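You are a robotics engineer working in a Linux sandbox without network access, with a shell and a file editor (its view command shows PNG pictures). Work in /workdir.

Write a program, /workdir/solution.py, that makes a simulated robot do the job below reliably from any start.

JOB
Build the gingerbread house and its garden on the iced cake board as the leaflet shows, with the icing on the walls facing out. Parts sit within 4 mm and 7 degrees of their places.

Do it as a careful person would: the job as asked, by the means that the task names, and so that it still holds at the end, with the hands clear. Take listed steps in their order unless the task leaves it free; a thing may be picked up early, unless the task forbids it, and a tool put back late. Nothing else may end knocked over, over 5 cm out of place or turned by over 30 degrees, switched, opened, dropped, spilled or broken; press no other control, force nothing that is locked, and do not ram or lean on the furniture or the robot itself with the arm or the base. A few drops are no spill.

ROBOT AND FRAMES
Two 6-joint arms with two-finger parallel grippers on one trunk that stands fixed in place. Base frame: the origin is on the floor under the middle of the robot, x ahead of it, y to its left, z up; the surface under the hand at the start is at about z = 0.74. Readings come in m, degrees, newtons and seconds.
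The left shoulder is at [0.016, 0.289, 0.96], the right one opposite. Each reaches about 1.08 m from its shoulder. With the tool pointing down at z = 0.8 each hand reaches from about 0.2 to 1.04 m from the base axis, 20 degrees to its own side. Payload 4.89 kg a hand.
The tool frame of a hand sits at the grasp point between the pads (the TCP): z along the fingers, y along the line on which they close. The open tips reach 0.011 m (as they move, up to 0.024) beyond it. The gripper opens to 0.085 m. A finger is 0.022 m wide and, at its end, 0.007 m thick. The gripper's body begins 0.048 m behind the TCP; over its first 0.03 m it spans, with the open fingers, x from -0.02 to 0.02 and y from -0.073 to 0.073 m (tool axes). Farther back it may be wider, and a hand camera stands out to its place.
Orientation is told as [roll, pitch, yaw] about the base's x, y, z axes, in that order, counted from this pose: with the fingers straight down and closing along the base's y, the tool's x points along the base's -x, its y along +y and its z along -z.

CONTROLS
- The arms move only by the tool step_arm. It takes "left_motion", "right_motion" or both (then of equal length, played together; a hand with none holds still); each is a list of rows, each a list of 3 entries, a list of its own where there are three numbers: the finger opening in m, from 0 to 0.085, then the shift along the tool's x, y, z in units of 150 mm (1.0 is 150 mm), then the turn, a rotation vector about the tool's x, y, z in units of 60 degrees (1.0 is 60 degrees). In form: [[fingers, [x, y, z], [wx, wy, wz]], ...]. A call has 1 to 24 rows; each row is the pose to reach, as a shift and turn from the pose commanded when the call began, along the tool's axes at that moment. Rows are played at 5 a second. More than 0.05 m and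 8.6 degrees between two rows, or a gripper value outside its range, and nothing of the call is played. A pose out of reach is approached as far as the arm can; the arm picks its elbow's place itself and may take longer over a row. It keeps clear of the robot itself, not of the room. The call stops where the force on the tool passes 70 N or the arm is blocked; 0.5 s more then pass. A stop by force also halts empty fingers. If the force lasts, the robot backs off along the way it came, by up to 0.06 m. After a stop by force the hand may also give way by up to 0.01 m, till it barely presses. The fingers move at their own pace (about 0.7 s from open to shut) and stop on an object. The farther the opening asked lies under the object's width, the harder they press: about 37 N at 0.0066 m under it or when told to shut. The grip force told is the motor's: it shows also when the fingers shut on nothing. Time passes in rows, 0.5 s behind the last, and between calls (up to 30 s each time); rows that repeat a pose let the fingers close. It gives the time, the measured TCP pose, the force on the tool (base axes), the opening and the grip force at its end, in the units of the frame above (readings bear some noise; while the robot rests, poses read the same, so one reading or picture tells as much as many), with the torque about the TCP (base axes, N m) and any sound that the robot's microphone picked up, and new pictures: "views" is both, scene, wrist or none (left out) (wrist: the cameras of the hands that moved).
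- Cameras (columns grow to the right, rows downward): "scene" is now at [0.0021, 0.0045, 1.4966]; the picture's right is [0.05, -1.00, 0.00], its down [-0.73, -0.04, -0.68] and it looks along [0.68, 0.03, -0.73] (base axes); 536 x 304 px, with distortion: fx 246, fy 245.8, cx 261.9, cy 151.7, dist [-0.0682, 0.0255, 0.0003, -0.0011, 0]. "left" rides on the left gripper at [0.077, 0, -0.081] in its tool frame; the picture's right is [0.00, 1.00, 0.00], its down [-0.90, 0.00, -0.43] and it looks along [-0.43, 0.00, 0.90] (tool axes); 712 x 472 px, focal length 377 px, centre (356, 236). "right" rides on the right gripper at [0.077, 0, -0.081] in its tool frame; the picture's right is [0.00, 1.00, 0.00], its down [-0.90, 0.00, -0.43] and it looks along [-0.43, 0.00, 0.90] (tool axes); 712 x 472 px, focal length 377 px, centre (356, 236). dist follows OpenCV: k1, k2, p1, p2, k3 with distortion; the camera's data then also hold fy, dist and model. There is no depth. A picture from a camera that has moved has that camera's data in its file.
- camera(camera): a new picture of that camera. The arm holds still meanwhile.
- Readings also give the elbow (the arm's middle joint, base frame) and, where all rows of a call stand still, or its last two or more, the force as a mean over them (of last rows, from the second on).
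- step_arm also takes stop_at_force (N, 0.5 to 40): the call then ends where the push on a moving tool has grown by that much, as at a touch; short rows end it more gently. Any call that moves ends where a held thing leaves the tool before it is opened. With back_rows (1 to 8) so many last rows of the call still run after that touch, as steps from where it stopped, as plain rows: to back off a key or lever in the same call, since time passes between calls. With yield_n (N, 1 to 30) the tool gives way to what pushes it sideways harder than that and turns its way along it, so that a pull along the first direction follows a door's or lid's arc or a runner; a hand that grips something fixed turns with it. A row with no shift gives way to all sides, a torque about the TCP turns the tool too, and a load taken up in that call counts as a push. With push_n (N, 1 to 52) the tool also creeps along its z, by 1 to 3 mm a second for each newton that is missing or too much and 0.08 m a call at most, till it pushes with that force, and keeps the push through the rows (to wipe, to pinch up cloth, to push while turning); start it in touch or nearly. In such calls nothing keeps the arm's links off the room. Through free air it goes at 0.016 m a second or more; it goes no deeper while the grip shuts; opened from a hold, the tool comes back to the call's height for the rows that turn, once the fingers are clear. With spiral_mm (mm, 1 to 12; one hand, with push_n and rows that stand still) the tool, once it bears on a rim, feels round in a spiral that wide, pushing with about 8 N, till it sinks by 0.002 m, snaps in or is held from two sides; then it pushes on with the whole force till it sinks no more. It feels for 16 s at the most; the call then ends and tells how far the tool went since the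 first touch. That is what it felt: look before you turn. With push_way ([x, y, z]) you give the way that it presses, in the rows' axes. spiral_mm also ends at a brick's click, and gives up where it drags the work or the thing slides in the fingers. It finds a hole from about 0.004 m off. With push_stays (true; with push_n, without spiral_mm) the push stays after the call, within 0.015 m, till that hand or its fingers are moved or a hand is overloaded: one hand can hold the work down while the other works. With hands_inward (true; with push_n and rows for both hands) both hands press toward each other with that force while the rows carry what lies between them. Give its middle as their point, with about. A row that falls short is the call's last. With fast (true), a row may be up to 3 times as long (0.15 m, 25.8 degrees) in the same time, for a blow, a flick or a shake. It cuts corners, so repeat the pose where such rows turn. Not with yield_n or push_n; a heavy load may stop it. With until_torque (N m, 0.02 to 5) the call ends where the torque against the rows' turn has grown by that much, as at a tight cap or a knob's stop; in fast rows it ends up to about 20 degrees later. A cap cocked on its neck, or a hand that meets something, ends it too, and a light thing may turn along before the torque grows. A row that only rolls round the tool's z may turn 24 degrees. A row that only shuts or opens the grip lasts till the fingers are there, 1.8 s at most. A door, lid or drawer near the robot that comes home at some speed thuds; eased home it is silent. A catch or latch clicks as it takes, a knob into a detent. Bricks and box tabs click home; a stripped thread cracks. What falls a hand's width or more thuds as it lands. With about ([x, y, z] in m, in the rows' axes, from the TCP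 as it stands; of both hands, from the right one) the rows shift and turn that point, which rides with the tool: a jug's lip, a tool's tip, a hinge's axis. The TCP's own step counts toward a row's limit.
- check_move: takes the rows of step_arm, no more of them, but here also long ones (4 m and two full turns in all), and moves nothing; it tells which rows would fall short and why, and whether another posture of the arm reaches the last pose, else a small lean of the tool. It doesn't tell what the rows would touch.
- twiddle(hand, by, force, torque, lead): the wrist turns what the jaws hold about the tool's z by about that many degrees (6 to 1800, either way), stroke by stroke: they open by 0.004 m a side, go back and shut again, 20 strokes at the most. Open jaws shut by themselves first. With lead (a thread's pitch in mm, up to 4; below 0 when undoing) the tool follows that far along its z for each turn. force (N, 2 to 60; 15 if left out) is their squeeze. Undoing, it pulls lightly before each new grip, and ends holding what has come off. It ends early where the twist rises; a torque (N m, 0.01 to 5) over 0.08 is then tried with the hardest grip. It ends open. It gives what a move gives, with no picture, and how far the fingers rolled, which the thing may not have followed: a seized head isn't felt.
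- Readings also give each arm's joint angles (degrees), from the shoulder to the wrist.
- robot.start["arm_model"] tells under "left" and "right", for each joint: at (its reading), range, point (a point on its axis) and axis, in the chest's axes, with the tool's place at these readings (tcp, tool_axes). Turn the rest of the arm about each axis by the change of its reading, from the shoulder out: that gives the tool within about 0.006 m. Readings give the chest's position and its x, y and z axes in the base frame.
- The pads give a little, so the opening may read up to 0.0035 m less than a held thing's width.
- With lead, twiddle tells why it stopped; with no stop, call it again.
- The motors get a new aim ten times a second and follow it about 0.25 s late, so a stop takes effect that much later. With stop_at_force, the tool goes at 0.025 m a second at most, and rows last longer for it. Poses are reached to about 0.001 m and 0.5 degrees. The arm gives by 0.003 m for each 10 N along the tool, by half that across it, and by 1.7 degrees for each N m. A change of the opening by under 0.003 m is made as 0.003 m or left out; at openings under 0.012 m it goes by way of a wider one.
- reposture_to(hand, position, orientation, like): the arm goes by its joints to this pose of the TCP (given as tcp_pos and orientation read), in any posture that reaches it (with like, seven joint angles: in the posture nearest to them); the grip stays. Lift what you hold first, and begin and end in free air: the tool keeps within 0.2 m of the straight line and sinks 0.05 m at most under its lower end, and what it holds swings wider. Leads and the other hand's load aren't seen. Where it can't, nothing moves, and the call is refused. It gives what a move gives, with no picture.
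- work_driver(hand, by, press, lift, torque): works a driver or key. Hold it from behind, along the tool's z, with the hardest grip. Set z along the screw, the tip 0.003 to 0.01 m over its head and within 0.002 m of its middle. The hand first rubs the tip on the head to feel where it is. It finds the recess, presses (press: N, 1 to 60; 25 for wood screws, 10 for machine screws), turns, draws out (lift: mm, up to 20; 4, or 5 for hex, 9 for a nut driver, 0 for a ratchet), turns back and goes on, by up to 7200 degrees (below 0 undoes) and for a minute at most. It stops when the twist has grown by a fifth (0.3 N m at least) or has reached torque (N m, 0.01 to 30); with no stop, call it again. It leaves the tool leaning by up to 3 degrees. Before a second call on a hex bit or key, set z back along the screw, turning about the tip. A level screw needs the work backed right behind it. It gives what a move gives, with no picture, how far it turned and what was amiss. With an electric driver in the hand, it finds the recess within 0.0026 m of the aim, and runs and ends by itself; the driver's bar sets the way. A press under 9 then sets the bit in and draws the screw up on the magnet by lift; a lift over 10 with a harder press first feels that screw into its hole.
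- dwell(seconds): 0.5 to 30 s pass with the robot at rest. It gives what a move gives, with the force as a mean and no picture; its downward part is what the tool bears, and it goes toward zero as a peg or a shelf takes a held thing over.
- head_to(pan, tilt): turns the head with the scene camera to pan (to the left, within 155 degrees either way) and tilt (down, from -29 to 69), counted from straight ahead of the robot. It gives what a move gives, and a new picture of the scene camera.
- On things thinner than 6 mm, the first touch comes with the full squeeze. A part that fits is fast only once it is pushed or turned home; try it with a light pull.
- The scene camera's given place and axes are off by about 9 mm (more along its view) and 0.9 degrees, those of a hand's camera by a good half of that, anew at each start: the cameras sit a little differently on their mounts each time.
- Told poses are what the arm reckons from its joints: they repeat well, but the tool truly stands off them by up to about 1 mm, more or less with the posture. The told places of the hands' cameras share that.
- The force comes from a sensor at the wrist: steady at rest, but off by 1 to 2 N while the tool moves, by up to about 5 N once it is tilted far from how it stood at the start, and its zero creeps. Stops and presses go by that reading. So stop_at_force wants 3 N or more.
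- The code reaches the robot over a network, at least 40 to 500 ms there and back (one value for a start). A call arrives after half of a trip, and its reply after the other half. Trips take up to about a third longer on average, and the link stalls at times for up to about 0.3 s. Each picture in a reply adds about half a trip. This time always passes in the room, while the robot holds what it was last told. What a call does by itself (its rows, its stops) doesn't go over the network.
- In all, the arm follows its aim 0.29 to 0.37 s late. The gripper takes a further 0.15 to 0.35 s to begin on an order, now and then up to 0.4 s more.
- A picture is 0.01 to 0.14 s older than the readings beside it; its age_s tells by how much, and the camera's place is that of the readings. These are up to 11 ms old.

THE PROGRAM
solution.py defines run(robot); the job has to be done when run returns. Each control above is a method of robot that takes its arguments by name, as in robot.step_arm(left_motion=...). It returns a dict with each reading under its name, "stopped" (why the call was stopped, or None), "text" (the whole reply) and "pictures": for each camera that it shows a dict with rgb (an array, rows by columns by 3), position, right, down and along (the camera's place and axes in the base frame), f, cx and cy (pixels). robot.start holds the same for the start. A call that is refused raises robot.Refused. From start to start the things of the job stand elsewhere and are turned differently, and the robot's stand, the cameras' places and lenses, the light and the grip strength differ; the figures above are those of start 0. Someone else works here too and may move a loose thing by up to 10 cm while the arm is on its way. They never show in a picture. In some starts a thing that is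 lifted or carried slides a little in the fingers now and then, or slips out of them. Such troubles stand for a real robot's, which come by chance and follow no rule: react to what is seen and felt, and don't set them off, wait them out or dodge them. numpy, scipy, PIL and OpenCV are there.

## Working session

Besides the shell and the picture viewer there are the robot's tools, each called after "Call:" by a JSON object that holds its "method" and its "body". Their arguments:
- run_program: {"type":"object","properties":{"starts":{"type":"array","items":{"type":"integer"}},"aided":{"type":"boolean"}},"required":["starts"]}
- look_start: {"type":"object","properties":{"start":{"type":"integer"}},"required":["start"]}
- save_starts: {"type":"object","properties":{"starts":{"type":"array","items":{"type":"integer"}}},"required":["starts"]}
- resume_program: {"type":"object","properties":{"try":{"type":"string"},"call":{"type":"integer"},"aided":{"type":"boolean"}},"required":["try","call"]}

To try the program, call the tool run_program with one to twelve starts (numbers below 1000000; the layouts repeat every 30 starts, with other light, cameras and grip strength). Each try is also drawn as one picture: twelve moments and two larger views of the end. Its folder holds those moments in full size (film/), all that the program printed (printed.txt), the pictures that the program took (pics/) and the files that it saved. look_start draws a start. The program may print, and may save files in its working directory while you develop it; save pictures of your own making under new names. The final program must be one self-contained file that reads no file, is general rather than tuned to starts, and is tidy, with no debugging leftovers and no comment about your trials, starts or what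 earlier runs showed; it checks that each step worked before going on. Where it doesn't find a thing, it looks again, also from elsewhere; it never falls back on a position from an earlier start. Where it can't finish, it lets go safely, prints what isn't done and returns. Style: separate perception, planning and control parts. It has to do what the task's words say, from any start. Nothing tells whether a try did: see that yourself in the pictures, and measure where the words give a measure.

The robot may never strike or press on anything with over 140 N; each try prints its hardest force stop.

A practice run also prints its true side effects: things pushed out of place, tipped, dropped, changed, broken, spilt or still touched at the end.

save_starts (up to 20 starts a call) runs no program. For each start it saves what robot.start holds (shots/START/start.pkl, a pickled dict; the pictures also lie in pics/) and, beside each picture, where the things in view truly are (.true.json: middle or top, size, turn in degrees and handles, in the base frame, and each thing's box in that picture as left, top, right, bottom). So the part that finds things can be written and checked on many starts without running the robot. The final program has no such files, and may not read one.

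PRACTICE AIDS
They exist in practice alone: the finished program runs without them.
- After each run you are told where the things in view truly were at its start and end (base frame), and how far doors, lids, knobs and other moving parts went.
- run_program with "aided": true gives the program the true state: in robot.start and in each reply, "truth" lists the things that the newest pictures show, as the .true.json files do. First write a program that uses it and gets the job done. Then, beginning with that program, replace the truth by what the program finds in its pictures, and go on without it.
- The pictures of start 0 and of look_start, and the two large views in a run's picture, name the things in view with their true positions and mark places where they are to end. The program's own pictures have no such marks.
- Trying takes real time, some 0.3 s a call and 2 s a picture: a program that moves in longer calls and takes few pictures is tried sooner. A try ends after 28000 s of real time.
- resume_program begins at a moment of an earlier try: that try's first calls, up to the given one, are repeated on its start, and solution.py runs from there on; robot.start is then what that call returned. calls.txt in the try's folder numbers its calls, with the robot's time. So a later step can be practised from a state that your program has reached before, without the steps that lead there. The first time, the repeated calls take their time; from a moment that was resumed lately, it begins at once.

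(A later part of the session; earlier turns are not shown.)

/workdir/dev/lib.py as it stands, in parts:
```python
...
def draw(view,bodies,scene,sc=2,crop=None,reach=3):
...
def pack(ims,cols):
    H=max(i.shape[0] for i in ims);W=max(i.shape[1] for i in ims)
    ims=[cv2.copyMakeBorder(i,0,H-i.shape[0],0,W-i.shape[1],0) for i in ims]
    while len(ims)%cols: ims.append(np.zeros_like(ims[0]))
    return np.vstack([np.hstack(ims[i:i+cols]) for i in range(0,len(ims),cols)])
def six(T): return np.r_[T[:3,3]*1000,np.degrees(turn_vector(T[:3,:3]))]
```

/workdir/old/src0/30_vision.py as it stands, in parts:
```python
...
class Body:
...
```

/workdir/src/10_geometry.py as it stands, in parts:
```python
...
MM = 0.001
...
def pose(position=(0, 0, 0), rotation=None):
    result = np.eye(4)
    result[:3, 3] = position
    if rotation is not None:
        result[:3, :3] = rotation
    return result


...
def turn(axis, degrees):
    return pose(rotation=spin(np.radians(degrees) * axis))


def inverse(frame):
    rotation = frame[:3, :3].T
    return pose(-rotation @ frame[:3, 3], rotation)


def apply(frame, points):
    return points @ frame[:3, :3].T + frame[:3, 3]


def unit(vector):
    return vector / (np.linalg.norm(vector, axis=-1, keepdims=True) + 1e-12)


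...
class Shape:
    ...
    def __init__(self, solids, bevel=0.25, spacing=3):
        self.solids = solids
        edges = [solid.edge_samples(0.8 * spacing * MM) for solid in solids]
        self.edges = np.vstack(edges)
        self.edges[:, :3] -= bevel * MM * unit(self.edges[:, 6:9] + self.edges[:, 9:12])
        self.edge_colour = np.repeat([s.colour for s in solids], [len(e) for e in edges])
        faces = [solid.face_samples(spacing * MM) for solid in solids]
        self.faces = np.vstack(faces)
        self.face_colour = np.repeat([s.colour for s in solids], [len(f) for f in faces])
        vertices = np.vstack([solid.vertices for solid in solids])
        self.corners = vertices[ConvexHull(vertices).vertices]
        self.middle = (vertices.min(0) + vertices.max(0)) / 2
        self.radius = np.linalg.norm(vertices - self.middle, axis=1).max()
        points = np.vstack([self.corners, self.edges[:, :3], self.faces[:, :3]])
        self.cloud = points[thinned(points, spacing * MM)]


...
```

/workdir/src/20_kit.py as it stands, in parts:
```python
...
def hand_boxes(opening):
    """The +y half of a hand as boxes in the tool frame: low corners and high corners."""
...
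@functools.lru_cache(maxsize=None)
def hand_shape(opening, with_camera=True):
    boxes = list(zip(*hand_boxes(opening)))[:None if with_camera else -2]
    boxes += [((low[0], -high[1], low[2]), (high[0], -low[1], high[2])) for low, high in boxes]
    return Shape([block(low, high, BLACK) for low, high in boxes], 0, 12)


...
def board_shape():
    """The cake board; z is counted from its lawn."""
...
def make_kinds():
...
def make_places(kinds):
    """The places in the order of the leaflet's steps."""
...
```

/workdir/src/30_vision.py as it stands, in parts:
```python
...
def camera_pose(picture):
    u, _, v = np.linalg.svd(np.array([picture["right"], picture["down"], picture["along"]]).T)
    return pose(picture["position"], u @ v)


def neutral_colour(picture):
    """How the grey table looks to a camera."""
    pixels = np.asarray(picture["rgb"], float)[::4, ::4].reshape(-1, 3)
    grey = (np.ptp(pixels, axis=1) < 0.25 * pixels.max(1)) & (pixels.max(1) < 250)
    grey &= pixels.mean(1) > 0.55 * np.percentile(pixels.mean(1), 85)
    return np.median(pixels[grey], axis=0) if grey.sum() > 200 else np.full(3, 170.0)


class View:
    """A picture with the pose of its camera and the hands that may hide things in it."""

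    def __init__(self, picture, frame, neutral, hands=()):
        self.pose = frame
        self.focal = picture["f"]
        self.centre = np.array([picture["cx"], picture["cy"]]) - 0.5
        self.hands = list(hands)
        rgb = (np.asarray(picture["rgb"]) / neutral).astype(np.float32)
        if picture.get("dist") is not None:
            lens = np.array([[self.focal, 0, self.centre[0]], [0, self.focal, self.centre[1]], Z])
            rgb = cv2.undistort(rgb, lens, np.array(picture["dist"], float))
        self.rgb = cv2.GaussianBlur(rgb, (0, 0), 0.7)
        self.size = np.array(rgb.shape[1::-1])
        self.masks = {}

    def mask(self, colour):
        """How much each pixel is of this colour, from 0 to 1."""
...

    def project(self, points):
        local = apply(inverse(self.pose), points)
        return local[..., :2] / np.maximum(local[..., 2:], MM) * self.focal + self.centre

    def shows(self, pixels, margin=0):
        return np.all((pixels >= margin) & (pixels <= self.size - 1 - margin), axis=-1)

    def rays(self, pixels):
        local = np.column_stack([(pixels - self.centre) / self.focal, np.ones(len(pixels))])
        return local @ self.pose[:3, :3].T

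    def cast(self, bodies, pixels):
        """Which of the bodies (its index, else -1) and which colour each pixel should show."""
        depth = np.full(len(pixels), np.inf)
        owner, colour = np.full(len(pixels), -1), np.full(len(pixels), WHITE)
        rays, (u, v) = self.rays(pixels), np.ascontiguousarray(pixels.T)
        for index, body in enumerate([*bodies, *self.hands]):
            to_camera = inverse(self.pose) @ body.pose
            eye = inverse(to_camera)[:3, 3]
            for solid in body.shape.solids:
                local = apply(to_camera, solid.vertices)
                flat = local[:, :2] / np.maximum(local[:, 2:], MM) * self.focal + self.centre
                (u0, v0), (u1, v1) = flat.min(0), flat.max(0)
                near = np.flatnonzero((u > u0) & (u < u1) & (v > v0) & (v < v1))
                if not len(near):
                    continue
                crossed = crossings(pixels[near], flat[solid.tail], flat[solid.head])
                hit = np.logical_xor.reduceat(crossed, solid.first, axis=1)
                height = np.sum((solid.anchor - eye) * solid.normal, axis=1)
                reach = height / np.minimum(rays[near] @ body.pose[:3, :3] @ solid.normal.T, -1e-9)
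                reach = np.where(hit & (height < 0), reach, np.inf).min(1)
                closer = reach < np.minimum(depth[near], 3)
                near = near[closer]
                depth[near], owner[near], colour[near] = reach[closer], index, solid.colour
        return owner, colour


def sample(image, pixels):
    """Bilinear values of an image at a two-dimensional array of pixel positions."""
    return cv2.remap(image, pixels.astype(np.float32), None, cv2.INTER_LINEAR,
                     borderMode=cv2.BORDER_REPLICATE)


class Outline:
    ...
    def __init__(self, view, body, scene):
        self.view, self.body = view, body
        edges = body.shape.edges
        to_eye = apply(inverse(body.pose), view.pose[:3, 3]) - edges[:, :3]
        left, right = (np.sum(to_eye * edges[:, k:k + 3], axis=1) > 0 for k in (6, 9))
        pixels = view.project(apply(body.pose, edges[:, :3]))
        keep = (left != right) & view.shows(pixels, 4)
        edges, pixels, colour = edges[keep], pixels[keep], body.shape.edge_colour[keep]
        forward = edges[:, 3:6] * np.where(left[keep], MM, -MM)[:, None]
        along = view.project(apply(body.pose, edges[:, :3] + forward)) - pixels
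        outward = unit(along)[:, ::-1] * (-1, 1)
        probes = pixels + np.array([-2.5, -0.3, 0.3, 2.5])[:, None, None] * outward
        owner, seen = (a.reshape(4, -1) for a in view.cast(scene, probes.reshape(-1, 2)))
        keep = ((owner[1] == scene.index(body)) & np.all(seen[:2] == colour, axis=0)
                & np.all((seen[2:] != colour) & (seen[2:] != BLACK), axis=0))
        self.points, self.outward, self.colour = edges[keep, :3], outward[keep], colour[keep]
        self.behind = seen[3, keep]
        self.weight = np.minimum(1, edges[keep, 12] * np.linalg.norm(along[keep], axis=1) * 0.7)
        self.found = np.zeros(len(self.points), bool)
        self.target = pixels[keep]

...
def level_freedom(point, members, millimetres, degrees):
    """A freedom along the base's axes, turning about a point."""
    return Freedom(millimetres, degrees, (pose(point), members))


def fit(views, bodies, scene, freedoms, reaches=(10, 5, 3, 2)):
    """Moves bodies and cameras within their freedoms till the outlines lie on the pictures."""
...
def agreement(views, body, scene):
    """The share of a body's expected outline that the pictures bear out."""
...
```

```bash
cd /workdir; python - <<'E'
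s=open('/workdir/src/30_vision.py').read()
s=s.replace('''    def project(self, points):''','''    def patches(self, colour):
        """The mask of a colour with lines of icing filled in."""
        if (colour, "filled") not in self.masks:
            disc = cv2.getStructuringElement(cv2.MORPH_ELLIPSE, (9, 9))
            self.masks[colour, "filled"] = cv2.morphologyEx(self.mask(colour), cv2.MORPH_CLOSE, disc)
        return self.masks[colour, "filled"]

    @functools.cached_property
    def unhidden(self):
        """1 where no hand stands in the picture, else 0."""
        result = np.ones(self.rgb.shape[:2], np.float32)
        for hand in self.hands:
            for solid in hand.shape.solids:
                points = apply(hand.pose, solid.vertices)
                if apply(inverse(self.pose), points)[:, 2].min() > 10 * MM:
                    hull = cv2.convexHull(np.round(self.project(points)).astype(np.int32))
                    cv2.fillConvexPoly(result, hull, 0)
        return cv2.erode(result, np.ones((7, 7), np.uint8))

    def project(self, points):''')
# split the camera's geometry from its picture
a=s.index('class View:'); b=s.index('    def project(self, points):'); c=s.index('def sample(image')
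view=s[a:b].rstrip()+'\n\n\n'; geo=s[b:c]
cam='''class Camera:
    """A pinhole camera at a pose, with the hands that may hide things from it."""

    def __init__(self, picture, frame, hands=()):
        self.pose, self.hands = frame, list(hands)
        self.focal = picture["f"]
        self.centre = np.array([picture["cx"], picture["cy"]]) - 0.5
        self.size = np.array(np.shape(picture["rgb"])[1::-1])

'''+geo.rstrip()+'''

    def exposure(self, body, scene, chosen):
        """Where the chosen surface samples of a body show, and how many pixels each covers."""
        faces = body.shape.faces[chosen]
        to_eye = apply(inverse(body.pose), self.pose[:3, 3]) - faces[:, :3]
        area = faces[:, 6] * np.sum(unit(to_eye) * faces[:, 3:6], axis=1) / np.sum(to_eye ** 2, axis=1)
        pixels = self.project(apply(body.pose, faces[:, :3]))
        seen = (area > 0) & self.shows(pixels, 3)
        owner, colour = self.cast(scene, pixels[seen])
        seen[seen] = (owner == scene.index(body)) & (colour == body.shape.face_colour[chosen][seen])
        return pixels, seen * area * self.focal ** 2


'''
view=view.replace('class View:','class View(Camera):').replace('"""A picture with the pose of its camera and the hands that may hide things in it."""','"""A camera with its picture, whose colours are told against the neutral one."""')
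view=view.replace('''        self.pose = frame
        self.focal = picture["f"]
        self.centre = np.array([picture["cx"], picture["cy"]]) - 0.5
        self.hands = list(hands)
''','''        super().__init__(picture, frame, hands)
''').replace('''        self.size = np.array(rgb.shape[1::-1])
''','')
s=s[:a]+cam+view+s[c:]
s=s.replace('''        rays, (u, v) = self.rays(pixels), np.ascontiguousarray(pixels.T)
        for index, body in enumerate([*bodies, *self.hands]):
''','''        rays, (u, v) = unit(self.rays(pixels)), np.ascontiguousarray(pixels.T)
        for index, body in enumerate([*bodies, *self.hands]):
            to_body = body.middle() - self.pose[:3, 3]
            if to_body @ to_body - np.max(rays @ to_body, initial=0) ** 2 > body.shape.radius ** 2:
                continue
''')
open('/workdir/src/30_vision.py','w').write(s)
E
cat > src/35_search.py <<'E'
def spread_out(body, count):
    """Indices of about so many of a body's surface samples."""
    total = len(body.shape.faces)
    return np.random.default_rng(0).permutation(total)[:count]


def coverage(views, body, scene):
    """The share of a body's surface in view that has the right colour."""
    good, total, chosen = 0.0, 1.0, spread_out(body, 240)
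    colours = body.shape.face_colour[chosen]
    for view in views:
        pixels, area = view.exposure(body, scene, chosen)
        for colour in np.unique(colours):
            good += (area * (colours == colour)) @ sample(view.patches(colour), pixels[None])[0]
        total += area.sum()
    return good / total


@dataclass(eq=False)
class Part(Body):
    kind: Kind


def icing_match(views, part, scene):
    """From -1 to 1: how well the icing shows where it should, and only there. 0 if unseen."""
    x, _, z, _, side = (part.shape.faces[:, :5] / (MM, MM, MM, 1, 1)).T
    votes = []
    for face, (x0, x1), (z0, z1), iced in part.kind.icing:
        chosen = np.flatnonzero((side * face > 0.9) & (abs(x) > x0) & (abs(x) < x1)
                                & (z > z0) & (z < z1))
        pale, total = 0.0, 1e-6
        for view in views:
            if face * unit(view.pose[:3, 3] - part.middle()) @ part.pose[:3, 1] > 0.25:
                pixels, area = view.exposure(part, scene, chosen)
                pale += area @ (1 - sample(view.mask(GINGER), pixels[None])[0])
                total += area.sum()
        votes.append(min(1, total / 200) * (1 if (pale / total > 0.12) == iced else -1))
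    return sum(votes) / max(1, sum(map(abs, votes)))


class Carving:
    """Level layers of a patch of space, each telling where the views agree on a colour."""

    def __init__(self, views, centre, reach, step=2.5 * MM):
        self.views, self.step = views, step
        ticks = np.arange(-reach, reach, step)
        self.grid = np.stack(np.meshgrid(centre[0] + ticks, centre[1] + ticks, [0]), -1)[:, :, 0]
        self.layers = {}

    def layer(self, colour, height):
        key = colour, round(height / self.step)
        if key not in self.layers:
            seen, missed = 1e-3, 0
            for view in self.views:
                pixels = view.project(self.grid + key[1] * self.step * Z)
                shown = view.shows(pixels) * sample(view.unhidden, pixels)
                seen += shown
                missed += shown * (1 - sample(view.patches(colour), pixels))
            enough = seen > min(len(self.views), 2) - 0.5
            self.layers[key] = (np.exp(-3.5 * missed / seen) * enough).astype(np.float32)
        return self.layers[key]

    def kernels(self, points, slabs):
        """For each slab of a turned shape: its inside less a rim around it."""
        half = int(np.abs(points[:, :2]).max() / self.step) + 6
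        cells = np.round(points[:, :2] / self.step).astype(int) + half
        insides, rims = [], []
        for slab in slabs:
            inside = np.zeros((2 * half + 1,) * 2, np.uint8)
            inside[cells[slab, 1], cells[slab, 0]] = 1
            inside = cv2.morphologyEx(inside, cv2.MORPH_CLOSE, np.ones((3, 3), np.uint8))
            inside = ndimage.binary_fill_holes(inside)
            distance = cv2.distanceTransform((~inside).astype(np.uint8), cv2.DIST_L2, 3)
            insides.append(inside)
            rims.append((distance > 1.9) & (distance < 4.5))
        insides, rims = np.array(insides, np.float32), np.array(rims, np.float32)
        return insides / insides.sum() - 0.6 * rims / rims.sum()

    def candidates(self, shape, rest, headings, count):
        """The likeliest (score, pose) of a shape that rests so, turned and moved level."""
        colour = shape.solids[0].colour
        faces = shape.faces[shape.face_colour == colour]
        rest = pose(-apply(rest, shape.middle) * (1, 1, 0)) @ rest
        points = apply(rest, faces[:, :3] - 1.5 * MM * faces[:, 3:6])
        low, high = points[:, 2].min(), points[:, 2].max()
        layers = int(np.clip((high - low) / (7 * MM), 1, 6))
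        heights = np.linspace(low, high, 2 * layers + 1)[1::2]
        slabs = [np.abs(points[:, 2] - height) < 3.5 * MM for height in heights]
        best = np.full(self.grid.shape[:2], -1.0, np.float32)
        turned = np.zeros_like(best)
        for heading in headings:
            kernels = self.kernels(apply(turn(Z, heading), points), slabs)
            score = sum(cv2.filter2D(self.layer(colour, height), -1, kernel,
                                     borderType=cv2.BORDER_CONSTANT)
                        for height, kernel in zip(heights, kernels))
            turned[score > best] = heading
            best = np.maximum(best, score)
        found = []
        while len(found) < count and best.max() > 0.25:
            cell = np.unravel_index(best.argmax(), best.shape)
            found.append((best[cell], pose(self.grid[cell]) @ turn(Z, float(turned[cell])) @ rest))
            best[np.linalg.norm(self.grid - self.grid[cell], axis=2) < 7 * self.step] = 0
        return found


def overlaps(body, others):
    """Whether a body would take up a good deal of the room that another one takes."""
    cloud = body.cloud()[::5]
    for other in others:
        if np.linalg.norm(body.middle() - other.middle()) < body.shape.radius + other.shape.radius:
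            near = cKDTree(other.cloud()).query(cloud, distance_upper_bound=4 * MM)[0]
            if np.isfinite(near).mean() > 0.2:
                return True
    return False


def holder_of(part):
    """What holds a part on its tray, as a list of bodies."""
    return [Body(part.kind.holder, part.pose.copy())] if part.kind.holder else []


def try_pose(views, kind, frame, scene, in_holder):
    """Fits a part near a pose, either way round; gives its merit (0 to about 1) and the part."""
    part = Part(kind.shape, frame, kind)
    tilt, rise = (1.5, 1) if in_holder else (8, 6)
    freedom = level_freedom(part.middle(), [part], (5, 5, rise), (tilt, tilt, 5))
    for reaches in ((8, 5) if in_holder else (16, 12, 8, 5), (3, 2)):
        whole = scene + [part] + holder_of(part) * in_holder
        fit(views, [part], whole, [freedom], reaches)
    poses, merits = [part.pose], []
    if 180 not in kind.turns:
        middle = pose(kind.shape.middle)
        poses.append(part.pose @ middle @ turn(Z, 180) @ inverse(middle))
    for part.pose in poses:
        merits.append(agreement(views, part, whole) * coverage(views, part, whole)
                      + 0.15 * icing_match(views, part, whole))
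    part.pose = poses[np.argmax(merits)]
    return max(merits), part


def find_parts(carving, kind, count, scene, table_z):
    """Up to so many parts of a kind that are laid out in the carving's patch."""
    parts = [body for body in scene if isinstance(body, Part)]
    headings = [0] if len(kind.turns) > 2 else range(0, 180, 6)
    rest = pose(Z * (table_z + kind.height * MM))
    tried = []
    for _, frame in carving.candidates(kind.shape, rest, headings, 24):
        if len(tried) < count + 2 and not overlaps(Body(kind.shape, frame), parts):
            tried.append(try_pose(carving.views, kind, frame, scene, kind.holder is not None))
    found = []
    for merit, part in sorted(tried, key=lambda pair: -pair[0]):
        if merit > 0.5 and len(found) < count and not overlaps(part, parts + found):
            found.append(part)
    return found


E
cat > dev/t5.py <<'E'
exec(open('dev/lib.py').read())
st=pickle.load(open('shots/0/start.pkl','rb')); N={h:neutral_colour(st['pictures'][h]) for h in ('left','right')}
C=pickle.load(open('dev/cal1.pkl','rb'))
def told(o,h): return pose(o[h+'_tcp_pos'],Rotation.from_euler('xyz',o[h+'_orientation'],degrees=True).as_matrix()@np.diag([-1,1,-1]))
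def load(f,C=C):
    o=pickle.load(open(f,'rb')); h,p=list(o['pictures'].items())[0]; return View(p,camera_pose(p)@C[h],N[h],[Body(hand_shape(85,False),told(o,h))])
K=make_kinds(); board=Body(board_shape(),C['board'])
_tp=try_pose
def try_pose(v,k,f,s,h):
    m,p=_tp(v,k,f,s,h); print('     ',round(m,2),six(p.pose)); return m,p
S=[board]; need={k:sum(p.kind is k for p in make_places(K)) for k in K.values()}; ims=[]
for h,c in (('L',(.68,.35)),('R',(.7,-.28))):
    V=[load(f'runs/005_start0/r{h}{k}.pkl') for k in (0,2,3,4)]
    cv=Carving(V,c,0.26)
    for k in K.values():
        if need[k]:
            t=time.time(); ps=find_parts(cv,k,need[k],S,0.74); print(h,k.name,len(ps),round(time.time()-t,2)); need[k]-=len(ps)
            for p in ps: S+=[p]+holder_of(p)
    ims+=[(draw(V[k],[b for b in S if isinstance(b,Part)],S,1.3)*(.6+.4*cv2.resize(V[k].unhidden,None,fx=1.3,fy=1.3))[:,:,None]).astype(np.uint8) for k in (0,2)]
cv2.imwrite('v/a.png',pack(ims,2))
E
time python dev/t5.py
```

```text
      0.67 [567.77 387.41 749.27   2.59   2.22 -93.23]
      0.16 [554.83 405.5  748.52   2.51   0.68  86.78]
      0.07 [554.22 373.87 750.7    0.94  -2.    85.26]
      0.09 [556.8  420.43 749.91  -3.01   2.11  88.64]
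L roof panel 1 0.42
      0.21 [804.17 375.13 749.68   0.49  -0.2  -91.79]
      0.76 [743.38 378.37 750.42  -0.16   0.23 -93.13]
      0.23 [805.78 393.39 750.39  -0.72  -0.08 -90.2 ]
L door gable 1 0.68
      0.74 [804.17 375.23 749.87   0.01  -0.51  88.19]
      0.48 [633.86 384.36 749.99  -0.09   0.18  86.92]
      0.2 [808.06 395.89 750.09  -0.01  -0.23  92.85]
L window gable 1 0.56
      0.84 [685.39 381.62 748.99   1.53  -1.42 -93.06]
      0.86 [633.94 384.41 749.98   0.12   0.18 -93.08]
      0.46 [634.83 405.2  750.01  -0.16  -0.08 -92.94]
      0.43 [687.04 402.16 750.01  -0.41  -0.13 -93.02]
L side wall 2 0.68
      0.41 [655.48 250.42 754.34  -1.77  -4.9   -1.48]
      0.34 [638.43 251.42 754.37  -1.05  -5.63  -1.14]
      0.31 [672.67 247.98 750.29  -2.17  -0.85  -2.87]
L ridge bar 0 0.37
L tall tree half 0 0.33
L low tree half 0 0.31
L fence 0 0.27
      0.05 [611.51 423.47 753.     0.01  -0.07  53.99]
      0.0 [610.  352.5 753.    0.    0.   42. ]
      0.0 [567.5 415.  753.    0.    0.   54. ]
L lollipop 0 0.4
      0.18 [582.18 437.18 773.     0.04  -0.04   0.  ]
      0.0 [557.5 435.  773.    0.    0.    0. ]
      0.0 [565.  337.5 773.    0.    0.    0. ]
L chimney 0 0.21
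L green gumdrop 0 0.05
L yellow gumdrop 0 0.04
      0.29 [563.16 388.82 773.     0.01  -0.    -0.  ]
L red gumdrop 0 0.06
      0.0 [ 593.6 -280.   750.     0.     0.    90. ]
      0.0 [ 583.6 -265.   750.     0.     0.    90. ]
      0.0 [ 583.6 -295.   750.     0.     0.    90. ]
R roof panel 0 0.26
R ridge bar 0 0.22
      0.62 [ 814.25 -194.71  749.29   -0.61   -0.74   77.32]
      0.63 [ 812.32 -279.88  748.77   -0.77   -1.05   89.19]
      0.29 [ 759.34 -194.97  750.23    0.11    0.07   86.04]
      0.05 [ 821.56 -180.99  749.98    0.27    0.14   25.5 ]
R tall tree half 2 0.54
      0.46 [ 757.41 -194.96  750.17   -0.18    0.36   93.  ]
      0.42 [ 757.23 -280.    750.59    0.53    0.48   88.79]
      0.0 [ 837.5 -170.   750.     0.     0.    42. ]
      0.09 [ 758.61 -215.42  749.95   -0.05    0.11   96.07]
R low tree half 0 0.52
      0.0 [ 592.53 -332.5   750.     -0.      0.     -0.  ]
      0.0 [ 592.5 -225.   750.     0.     0.     0. ]
      0.5 [ 811.85 -365.88  748.09   -1.46   -1.1    89.71]
      0.47 [ 757.74 -364.89  750.17    0.03    0.     89.48]
R fence 1 0.37
      0.0 [ 695. -380.  753.    0.    0.   90.]
      0.0 [ 695.  -397.5  753.     0.     0.    90. ]
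      0.0 [ 605.  -297.5  753.     0.     0.    90. ]
R lollipop 0 0.35
      0.0 [ 602.5 -232.5  773.     0.     0.     0. ]
      0.0 [ 590. -305.  773.    0.    0.    0.]
      0.0 [ 600.  -327.5  773.     0.     0.     0. ]
R chimney 0 0.16
      0.26 [ 696.12 -279.76  773.02    0.     -0.01   -0.  ]
      0.04 [ 759.98 -207.37  773.      0.      0.     -0.  ]
R green gumdrop 0 0.12
      0.0 [ 695. -180.  773.    0.   -0.   -0.]
R yellow gumdrop 0 0.08
      0.28 [ 694.4  -330.16  773.04    0.     -0.01    0.  ]
R red gumdrop 0 0.06
real	0m7.961s
user	0m7.995s
sys	0m0.168s
```

View /workdir/v/a.png

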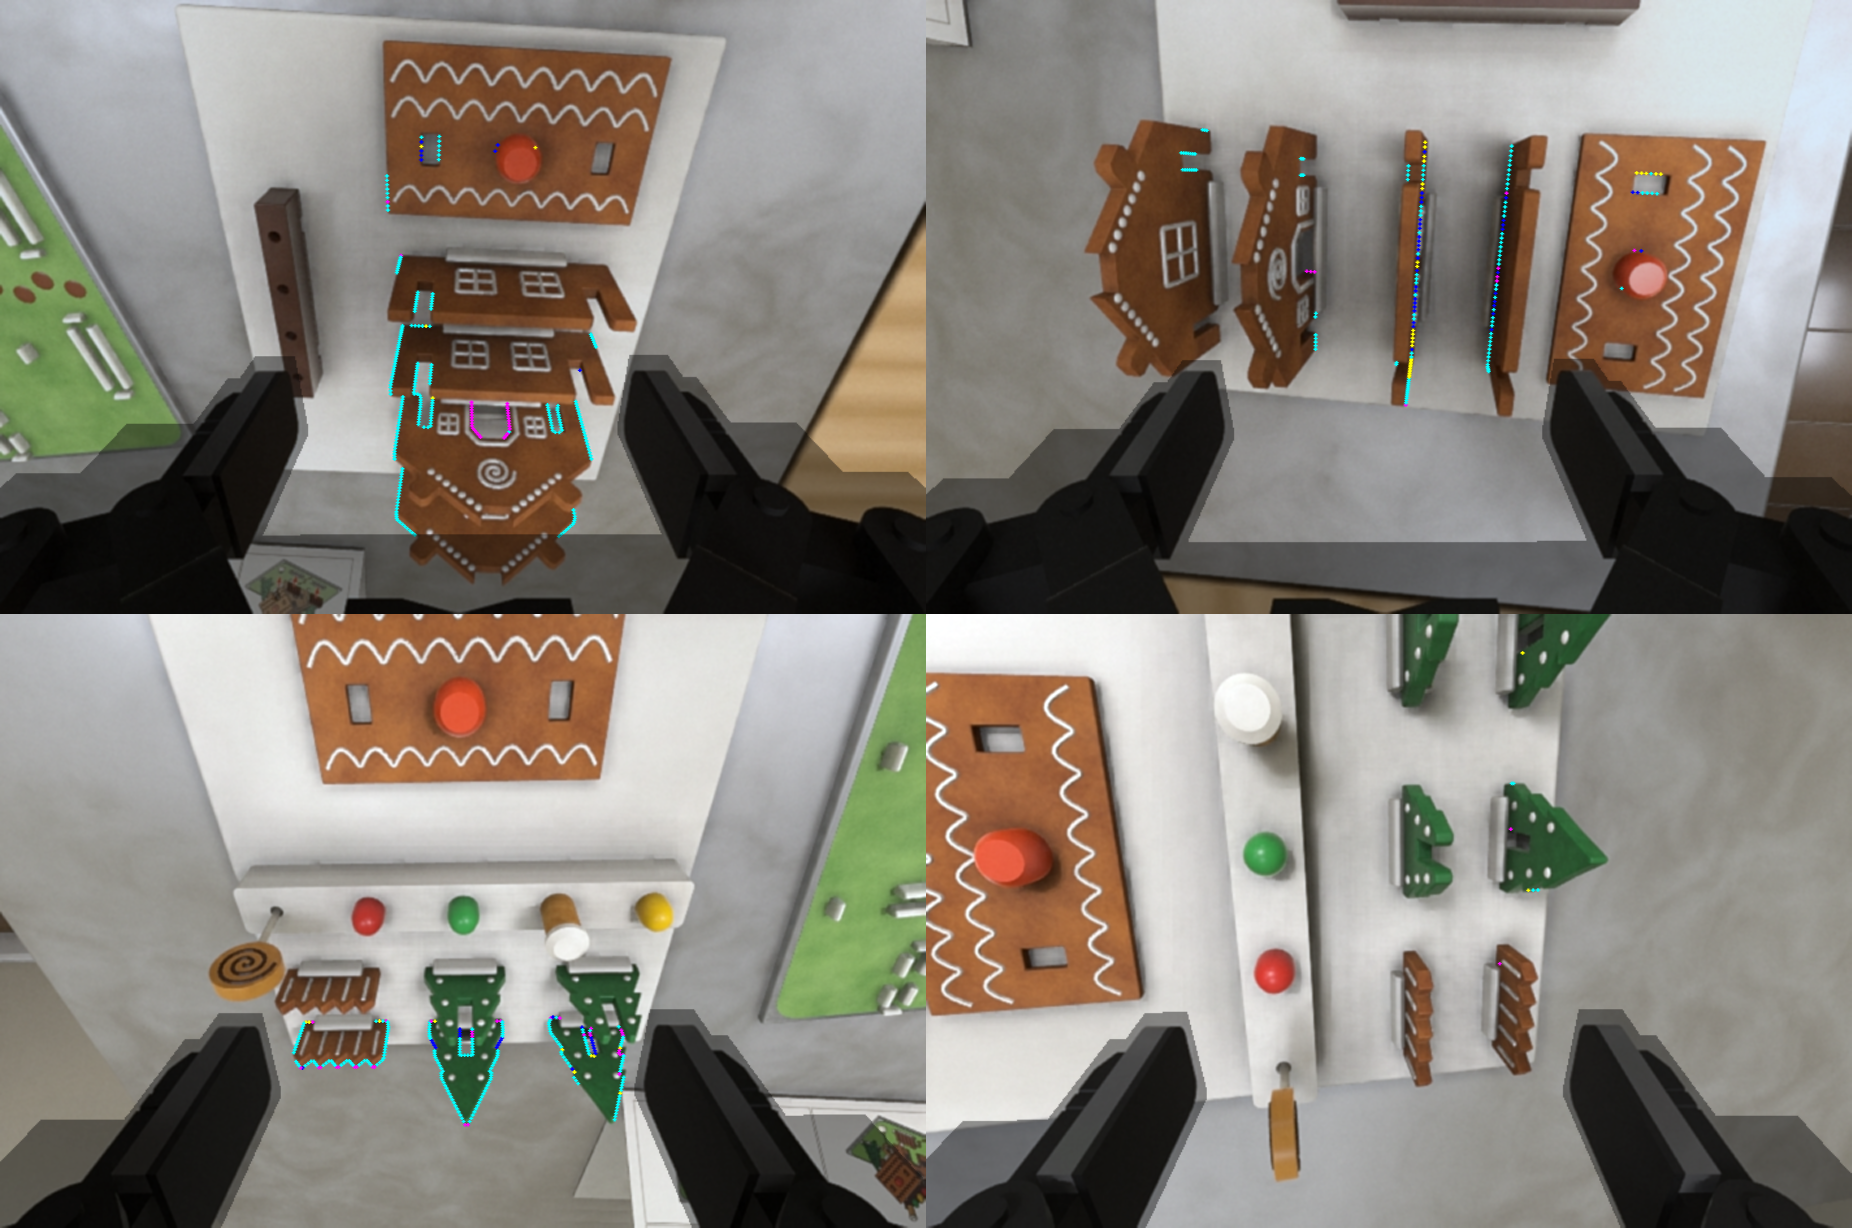

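```bash
cd /workdir; python - <<'E'
s=open('/workdir/src/30_vision.py').read()
s=s.replace('''                flat = local[:, :2] / np.maximum(local[:, 2:], MM) * self.focal + self.centre
''','''                if local[:, 2].min() < 10 * MM:
                    continue
                flat = local[:, :2] / local[:, 2:] * self.focal + self.centre
''')
open('/workdir/src/30_vision.py','w').write(s)
s=open('/workdir/src/20_kit.py').read()
s=s.replace('''def hand_shape(opening, with_camera=True):
    boxes = list(zip(*hand_boxes(opening)))[:None if with_camera else -2]
''','''def hand_shape(opening):
    boxes = list(zip(*hand_boxes(opening)))
''')
open('/workdir/src/20_kit.py','w').write(s)
E
sed -i 's/hand_shape(85,False)/hand_shape(85)/' dev/t5.py; time python dev/t5.py
```

```text
      0.67 [567.77 387.41 749.27   2.59   2.22 -93.23]
      0.16 [554.83 405.5  748.52   2.51   0.68  86.78]
      0.07 [554.22 373.87 750.7    0.94  -2.    85.26]
      0.09 [556.8  420.43 749.91  -3.01   2.11  88.64]
L roof panel 1 0.38
      0.21 [804.17 375.13 749.68   0.49  -0.2  -91.79]
      0.76 [743.38 378.37 750.42  -0.16   0.23 -93.13]
      0.23 [805.78 393.39 750.39  -0.72  -0.08 -90.2 ]
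L door gable 1 0.64
      0.74 [804.17 375.23 749.87   0.01  -0.51  88.19]
      0.48 [633.86 384.36 749.99  -0.09   0.18  86.92]
      0.2 [808.06 395.89 750.09  -0.01  -0.23  92.85]
L window gable 1 0.53
      0.84 [685.39 381.62 748.99   1.53  -1.42 -93.06]
      0.86 [633.94 384.41 749.98   0.12   0.18 -93.08]
      0.46 [634.83 405.2  750.01  -0.16  -0.08 -92.94]
      0.43 [687.04 402.16 750.01  -0.41  -0.13 -93.02]
L side wall 2 0.65
      0.41 [655.48 250.42 754.34  -1.77  -4.9   -1.48]
      0.34 [638.43 251.42 754.37  -1.05  -5.63  -1.14]
      0.31 [672.67 247.98 750.29  -2.17  -0.85  -2.87]
L ridge bar 0 0.33
L tall tree half 0 0.28
L low tree half 0 0.24
L fence 0 0.21
      0.05 [611.51 423.47 753.     0.01  -0.07  53.99]
      0.0 [610.  352.5 753.    0.    0.   42. ]
      0.0 [567.5 415.  753.    0.    0.   54. ]
L lollipop 0 0.32
      0.18 [582.18 437.18 773.     0.04  -0.04   0.  ]
      0.0 [557.5 435.  773.    0.    0.    0. ]
      0.0 [565.  337.5 773.    0.    0.    0. ]
L chimney 0 0.17
L green gumdrop 0 0.04
L yellow gumdrop 0 0.04
      0.29 [563.16 388.82 773.     0.01  -0.    -0.  ]
L red gumdrop 0 0.05
      0.0 [ 593.6 -280.   750.     0.     0.    90. ]
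      0.0 [ 583.6 -265.   750.     0.     0.    90. ]
      0.0 [ 583.6 -295.   750.     0.     0.    90. ]
R roof panel 0 0.19
R ridge bar 0 0.17
      0.62 [ 814.25 -194.71  749.29   -0.61   -0.74   77.32]
      0.63 [ 812.32 -279.88  748.77   -0.77   -1.05   89.19]
      0.29 [ 759.34 -194.97  750.23    0.11    0.07   86.04]
      0.05 [ 821.56 -180.99  749.98    0.27    0.14   25.5 ]
R tall tree half 2 0.39
      0.46 [ 757.41 -194.96  750.17   -0.18    0.36   93.  ]
      0.42 [ 757.23 -280.    750.59    0.53    0.48   88.79]
      0.0 [ 837.5 -170.   750.     0.     0.    42. ]
      0.09 [ 758.61 -215.42  749.95   -0.05    0.11   96.07]
R low tree half 0 0.37
      0.0 [ 592.53 -332.5   750.     -0.      0.     -0.  ]
      0.0 [ 592.5 -225.   750.     0.     0.     0. ]
      0.5 [ 811.85 -365.88  748.09   -1.46   -1.1    89.71]
      0.47 [ 757.74 -364.89  750.17    0.03    0.     89.48]
R fence 1 0.27
      0.0 [ 695. -380.  753.    0.    0.   90.]
      0.0 [ 695.  -397.5  753.     0.     0.    90. ]
      0.0 [ 605.  -297.5  753.     0.     0.    90. ]
R lollipop 0 0.25
      0.0 [ 602.5 -232.5  773.     0.     0.     0. ]
      0.0 [ 590. -305.  773.    0.    0.    0.]
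      0.0 [ 600.  -327.5  773.     0.     0.     0. ]
R chimney 0 0.12
      0.26 [ 696.12 -279.76  773.02    0.     -0.01   -0.  ]
      0.04 [ 759.98 -207.37  773.      0.      0.     -0.  ]
R green gumdrop 0 0.09
      0.0 [ 695. -180.  773.    0.   -0.   -0.]
R yellow gumdrop 0 0.06
      0.28 [ 694.4  -330.16  773.04    0.     -0.01    0.  ]
R red gumdrop 0 0.05
real	0m6.597s
user	0m6.659s
sys	0m0.136s
```

View /workdir/v/a.png

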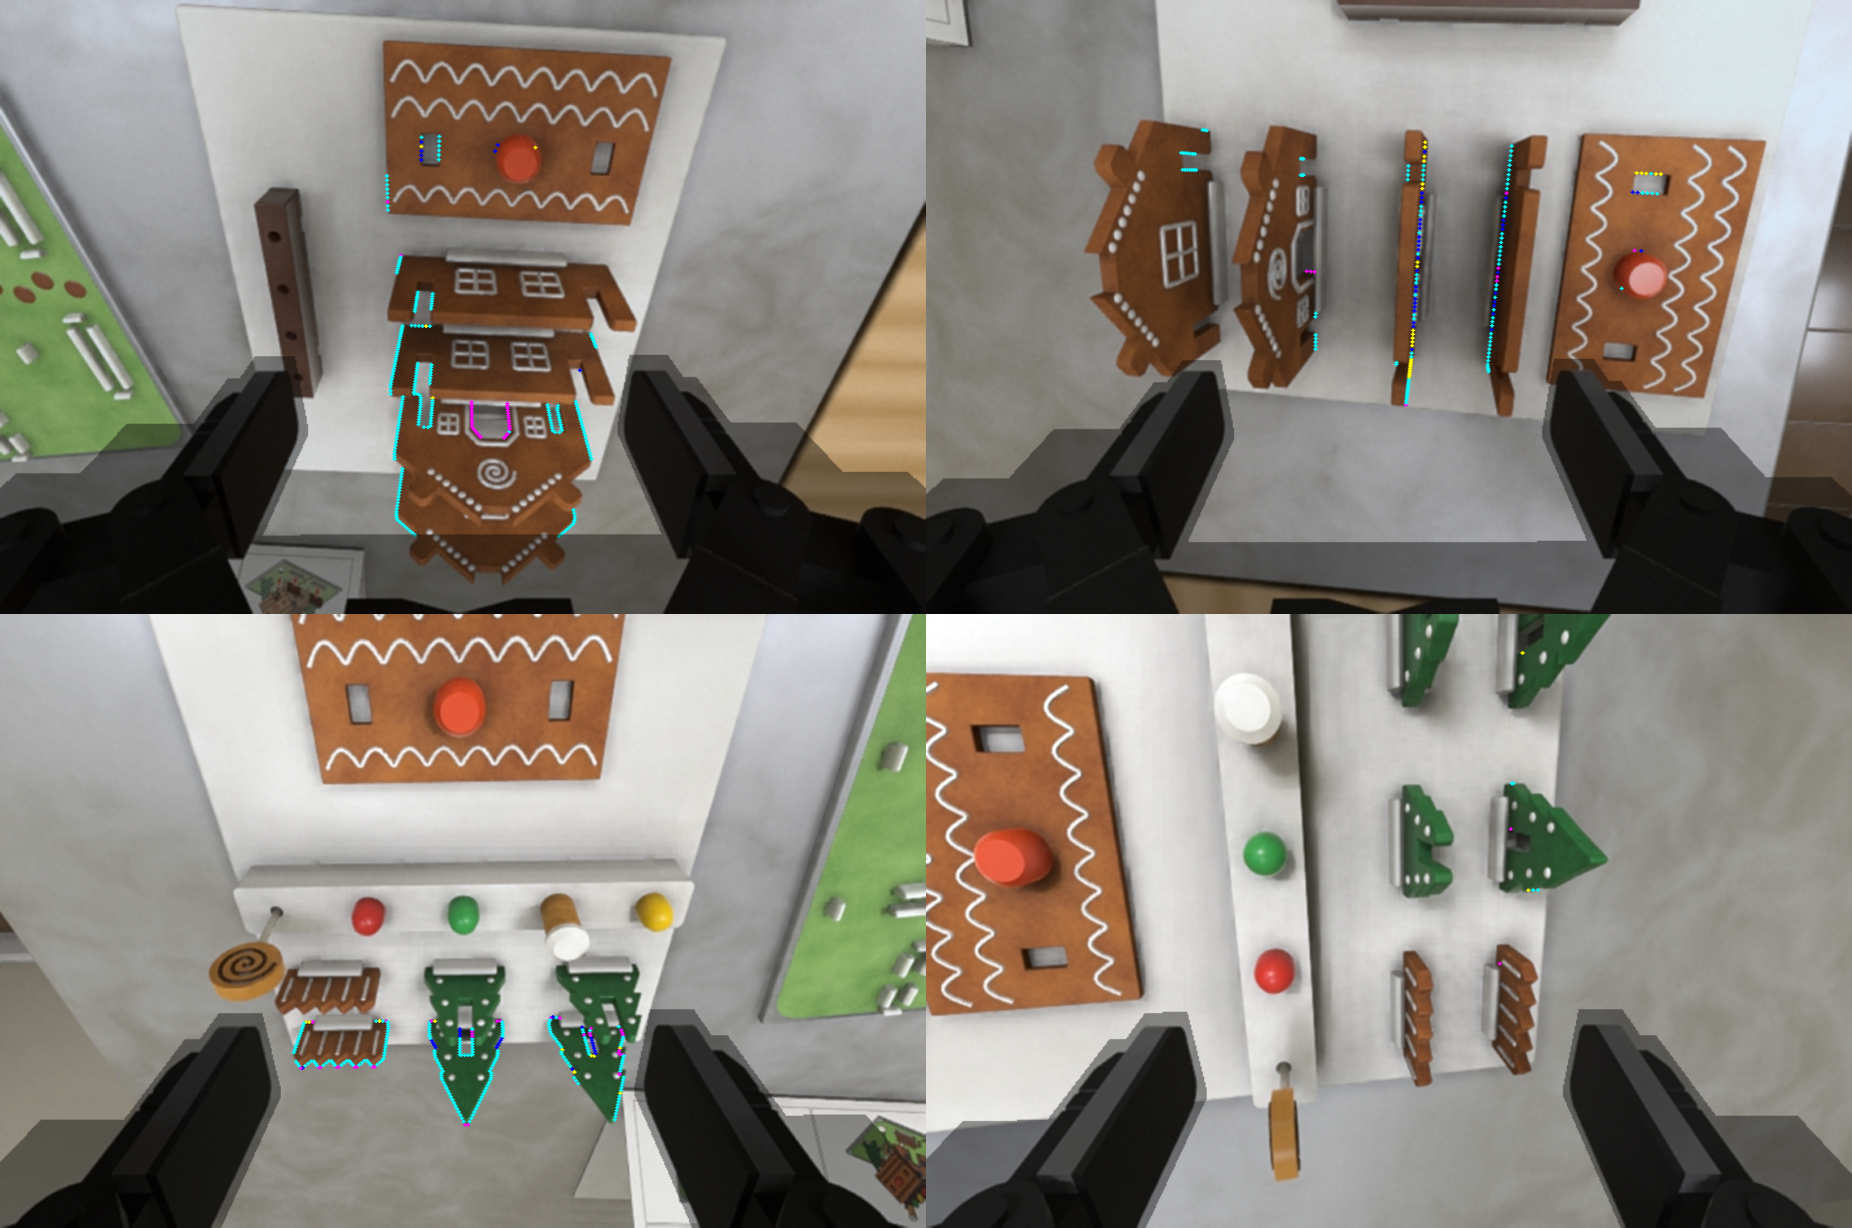

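```bash
cd /workdir; python - <<'E'
s=open('/workdir/src/10_geometry.py').read()
s=s.replace("        self.edges[:, :3] -= bevel * MM * unit(self.edges[:, 6:9] + self.edges[:, 9:12])\n","")
s=s.replace("        self.solids = solids\n","        self.solids, self.bevel = solids, bevel * MM\n")
open('/workdir/src/10_geometry.py','w').write(s)
s=open('/workdir/src/30_vision.py').read()
s=s.replace('''        self.points, self.outward, self.colour = edges[keep, :3], outward[keep], colour[keep]
        self.behind = seen[3, keep]
''','''        rounded = edges[:, :3] - body.shape.bevel * unit(edges[:, 6:9] + edges[:, 9:12])
        self.points, self.outward, self.colour = rounded[keep], outward[keep], colour[keep]
''')
open('/workdir/src/30_vision.py','w').write(s)
E
time python dev/t5.py
```

```text
      0.83 [567.17 387.75 749.35   0.55  -0.04 -93.08]
      0.31 [555.21 404.62 748.87  -0.21  -0.17  86.95]
      0.29 [553.56 373.48 748.85  -0.13  -0.06  86.94]
      0.31 [555.87 416.32 748.99  -0.03  -0.32  86.89]
L roof panel 1 0.54
      0.77 [803.35 375.13 750.53   0.11  -0.04 -92.98]
      0.78 [743.41 378.32 750.53   0.03   0.01 -93.03]
      0.32 [805.73 395.68 750.44   0.54  -0.87 -90.8 ]
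L door gable 1 0.7
      0.95 [803.36 375.13 750.53  -0.04  -0.12  87.01]
      0.31 [633.66 384.56 749.82   1.57   2.75  86.84]
      0.22 [805.53 395.77 749.99  -0.95  -0.21  88.68]
L window gable 1 0.58
      0.92 [683.76 381.63 749.93   0.04  -0.06 -93.08]
      1.0 [633.74 384.32 749.24   0.02  -0.07 -93.05]
      0.42 [634.81 405.83 749.05   0.3    0.37 -93.06]
      0.46 [687.03 402.66 750.15   1.43  -1.74 -93.  ]
L side wall 2 0.75
      0.62 [657.3  246.51 747.75 -23.04   2.01  -3.19]
      0.51 [633.04 247.42 748.55 -24.56   1.85  -3.12]
      0.57 [661.22 245.3  745.45 -22.72   4.65  -3.89]
L ridge bar 1 0.44
L tall tree half 0 0.38
L low tree half 0 0.34
L fence 0 0.29
      0.14 [612.3  422.16 752.61  -0.15  -0.2   54.56]
      0.12 [611.16 353.94 752.38   0.59   0.37  39.28]
      0.11 [567.8  414.07 752.75   0.4    0.16  51.84]
L lollipop 0 0.45
      0.08 [580.44 434.56 772.95  -0.06   0.02  -0.15]
      0.06 [557.16 434.49 773.09   0.08  -0.12   0.11]
      0.04 [566.5  336.69 773.05   0.13   0.2   -0.01]
L chimney 0 0.24
L green gumdrop 0 0.05
L yellow gumdrop 0 0.06
      0.2 [562.24 388.24 773.01   0.08   0.03   0.11]
L red gumdrop 0 0.07
      0.39 [ 595.21 -279.55  749.68    0.55    0.73   89.89]
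      0.23 [ 582.28 -263.77  751.87    2.43    2.55   89.86]
      0.23 [ 582.22 -295.4   751.26    1.66    1.87   89.87]
R roof panel 0 0.37
      0.71 [ 814.34 -194.95  749.54   -2.69   -2.57   78.13]
      0.61 [ 808.47 -279.83  750.01    0.3     0.33   89.04]
      0.33 [ 759.77 -194.71  749.54   -0.35   -0.02   87.55]
      0.06 [ 820.61 -179.41  749.94    0.79    0.5    25.51]
R tall tree half 2 0.58
      0.52 [ 758.46 -194.9   749.93    0.16    0.94   89.91]
      0.4 [ 758.   -279.78  750.67    0.33    0.5    89.52]
      0.0 [ 837.4  -169.84  749.99    0.01    0.     41.99]
      0.09 [ 759.24 -213.82  749.85    0.92    1.11   98.22]
R low tree half 1 0.57
      0.23 [ 592.5  -332.34  749.88    0.07    0.36   -0.17]
      0.18 [ 592.76 -225.4   750.15   -0.86   -0.19    3.14]
      0.62 [ 809.18 -364.98  749.39   -0.67   -0.59   90.42]
      0.62 [ 758.93 -365.01  749.43   -0.11   -0.28   90.16]
R fence 2 0.43
      0.47 [ 693.66 -379.77  752.64    1.38    1.14   89.95]
      0.06 [ 694.59 -398.09  753.2    -0.08   -0.01   90.72]
      0.05 [ 604.01 -297.    753.15   -0.09   -0.05   90.14]
R lollipop 0 0.39
      0.03 [ 604.42 -232.52  772.99    0.04   -0.02   -0.05]
      0.04 [ 589.68 -303.74  772.98    0.09    0.13    0.02]
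      0.06 [ 598.58 -327.15  773.19    0.3     0.21    0.29]
R chimney 0 0.19
      0.64 [ 693.81 -279.64  773.36   -0.3     0.46   -0.13]
R green gumdrop 1 0.09
      0.41 [ 694.1  -179.51  773.3    -0.05   -0.14    0.3 ]
R yellow gumdrop 0 0.09
      0.65 [ 693.76 -329.8   773.07   -0.7     0.37   -0.05]
R red gumdrop 1 0.07
real	0m8.546s
user	0m8.659s
sys	0m0.092s
```

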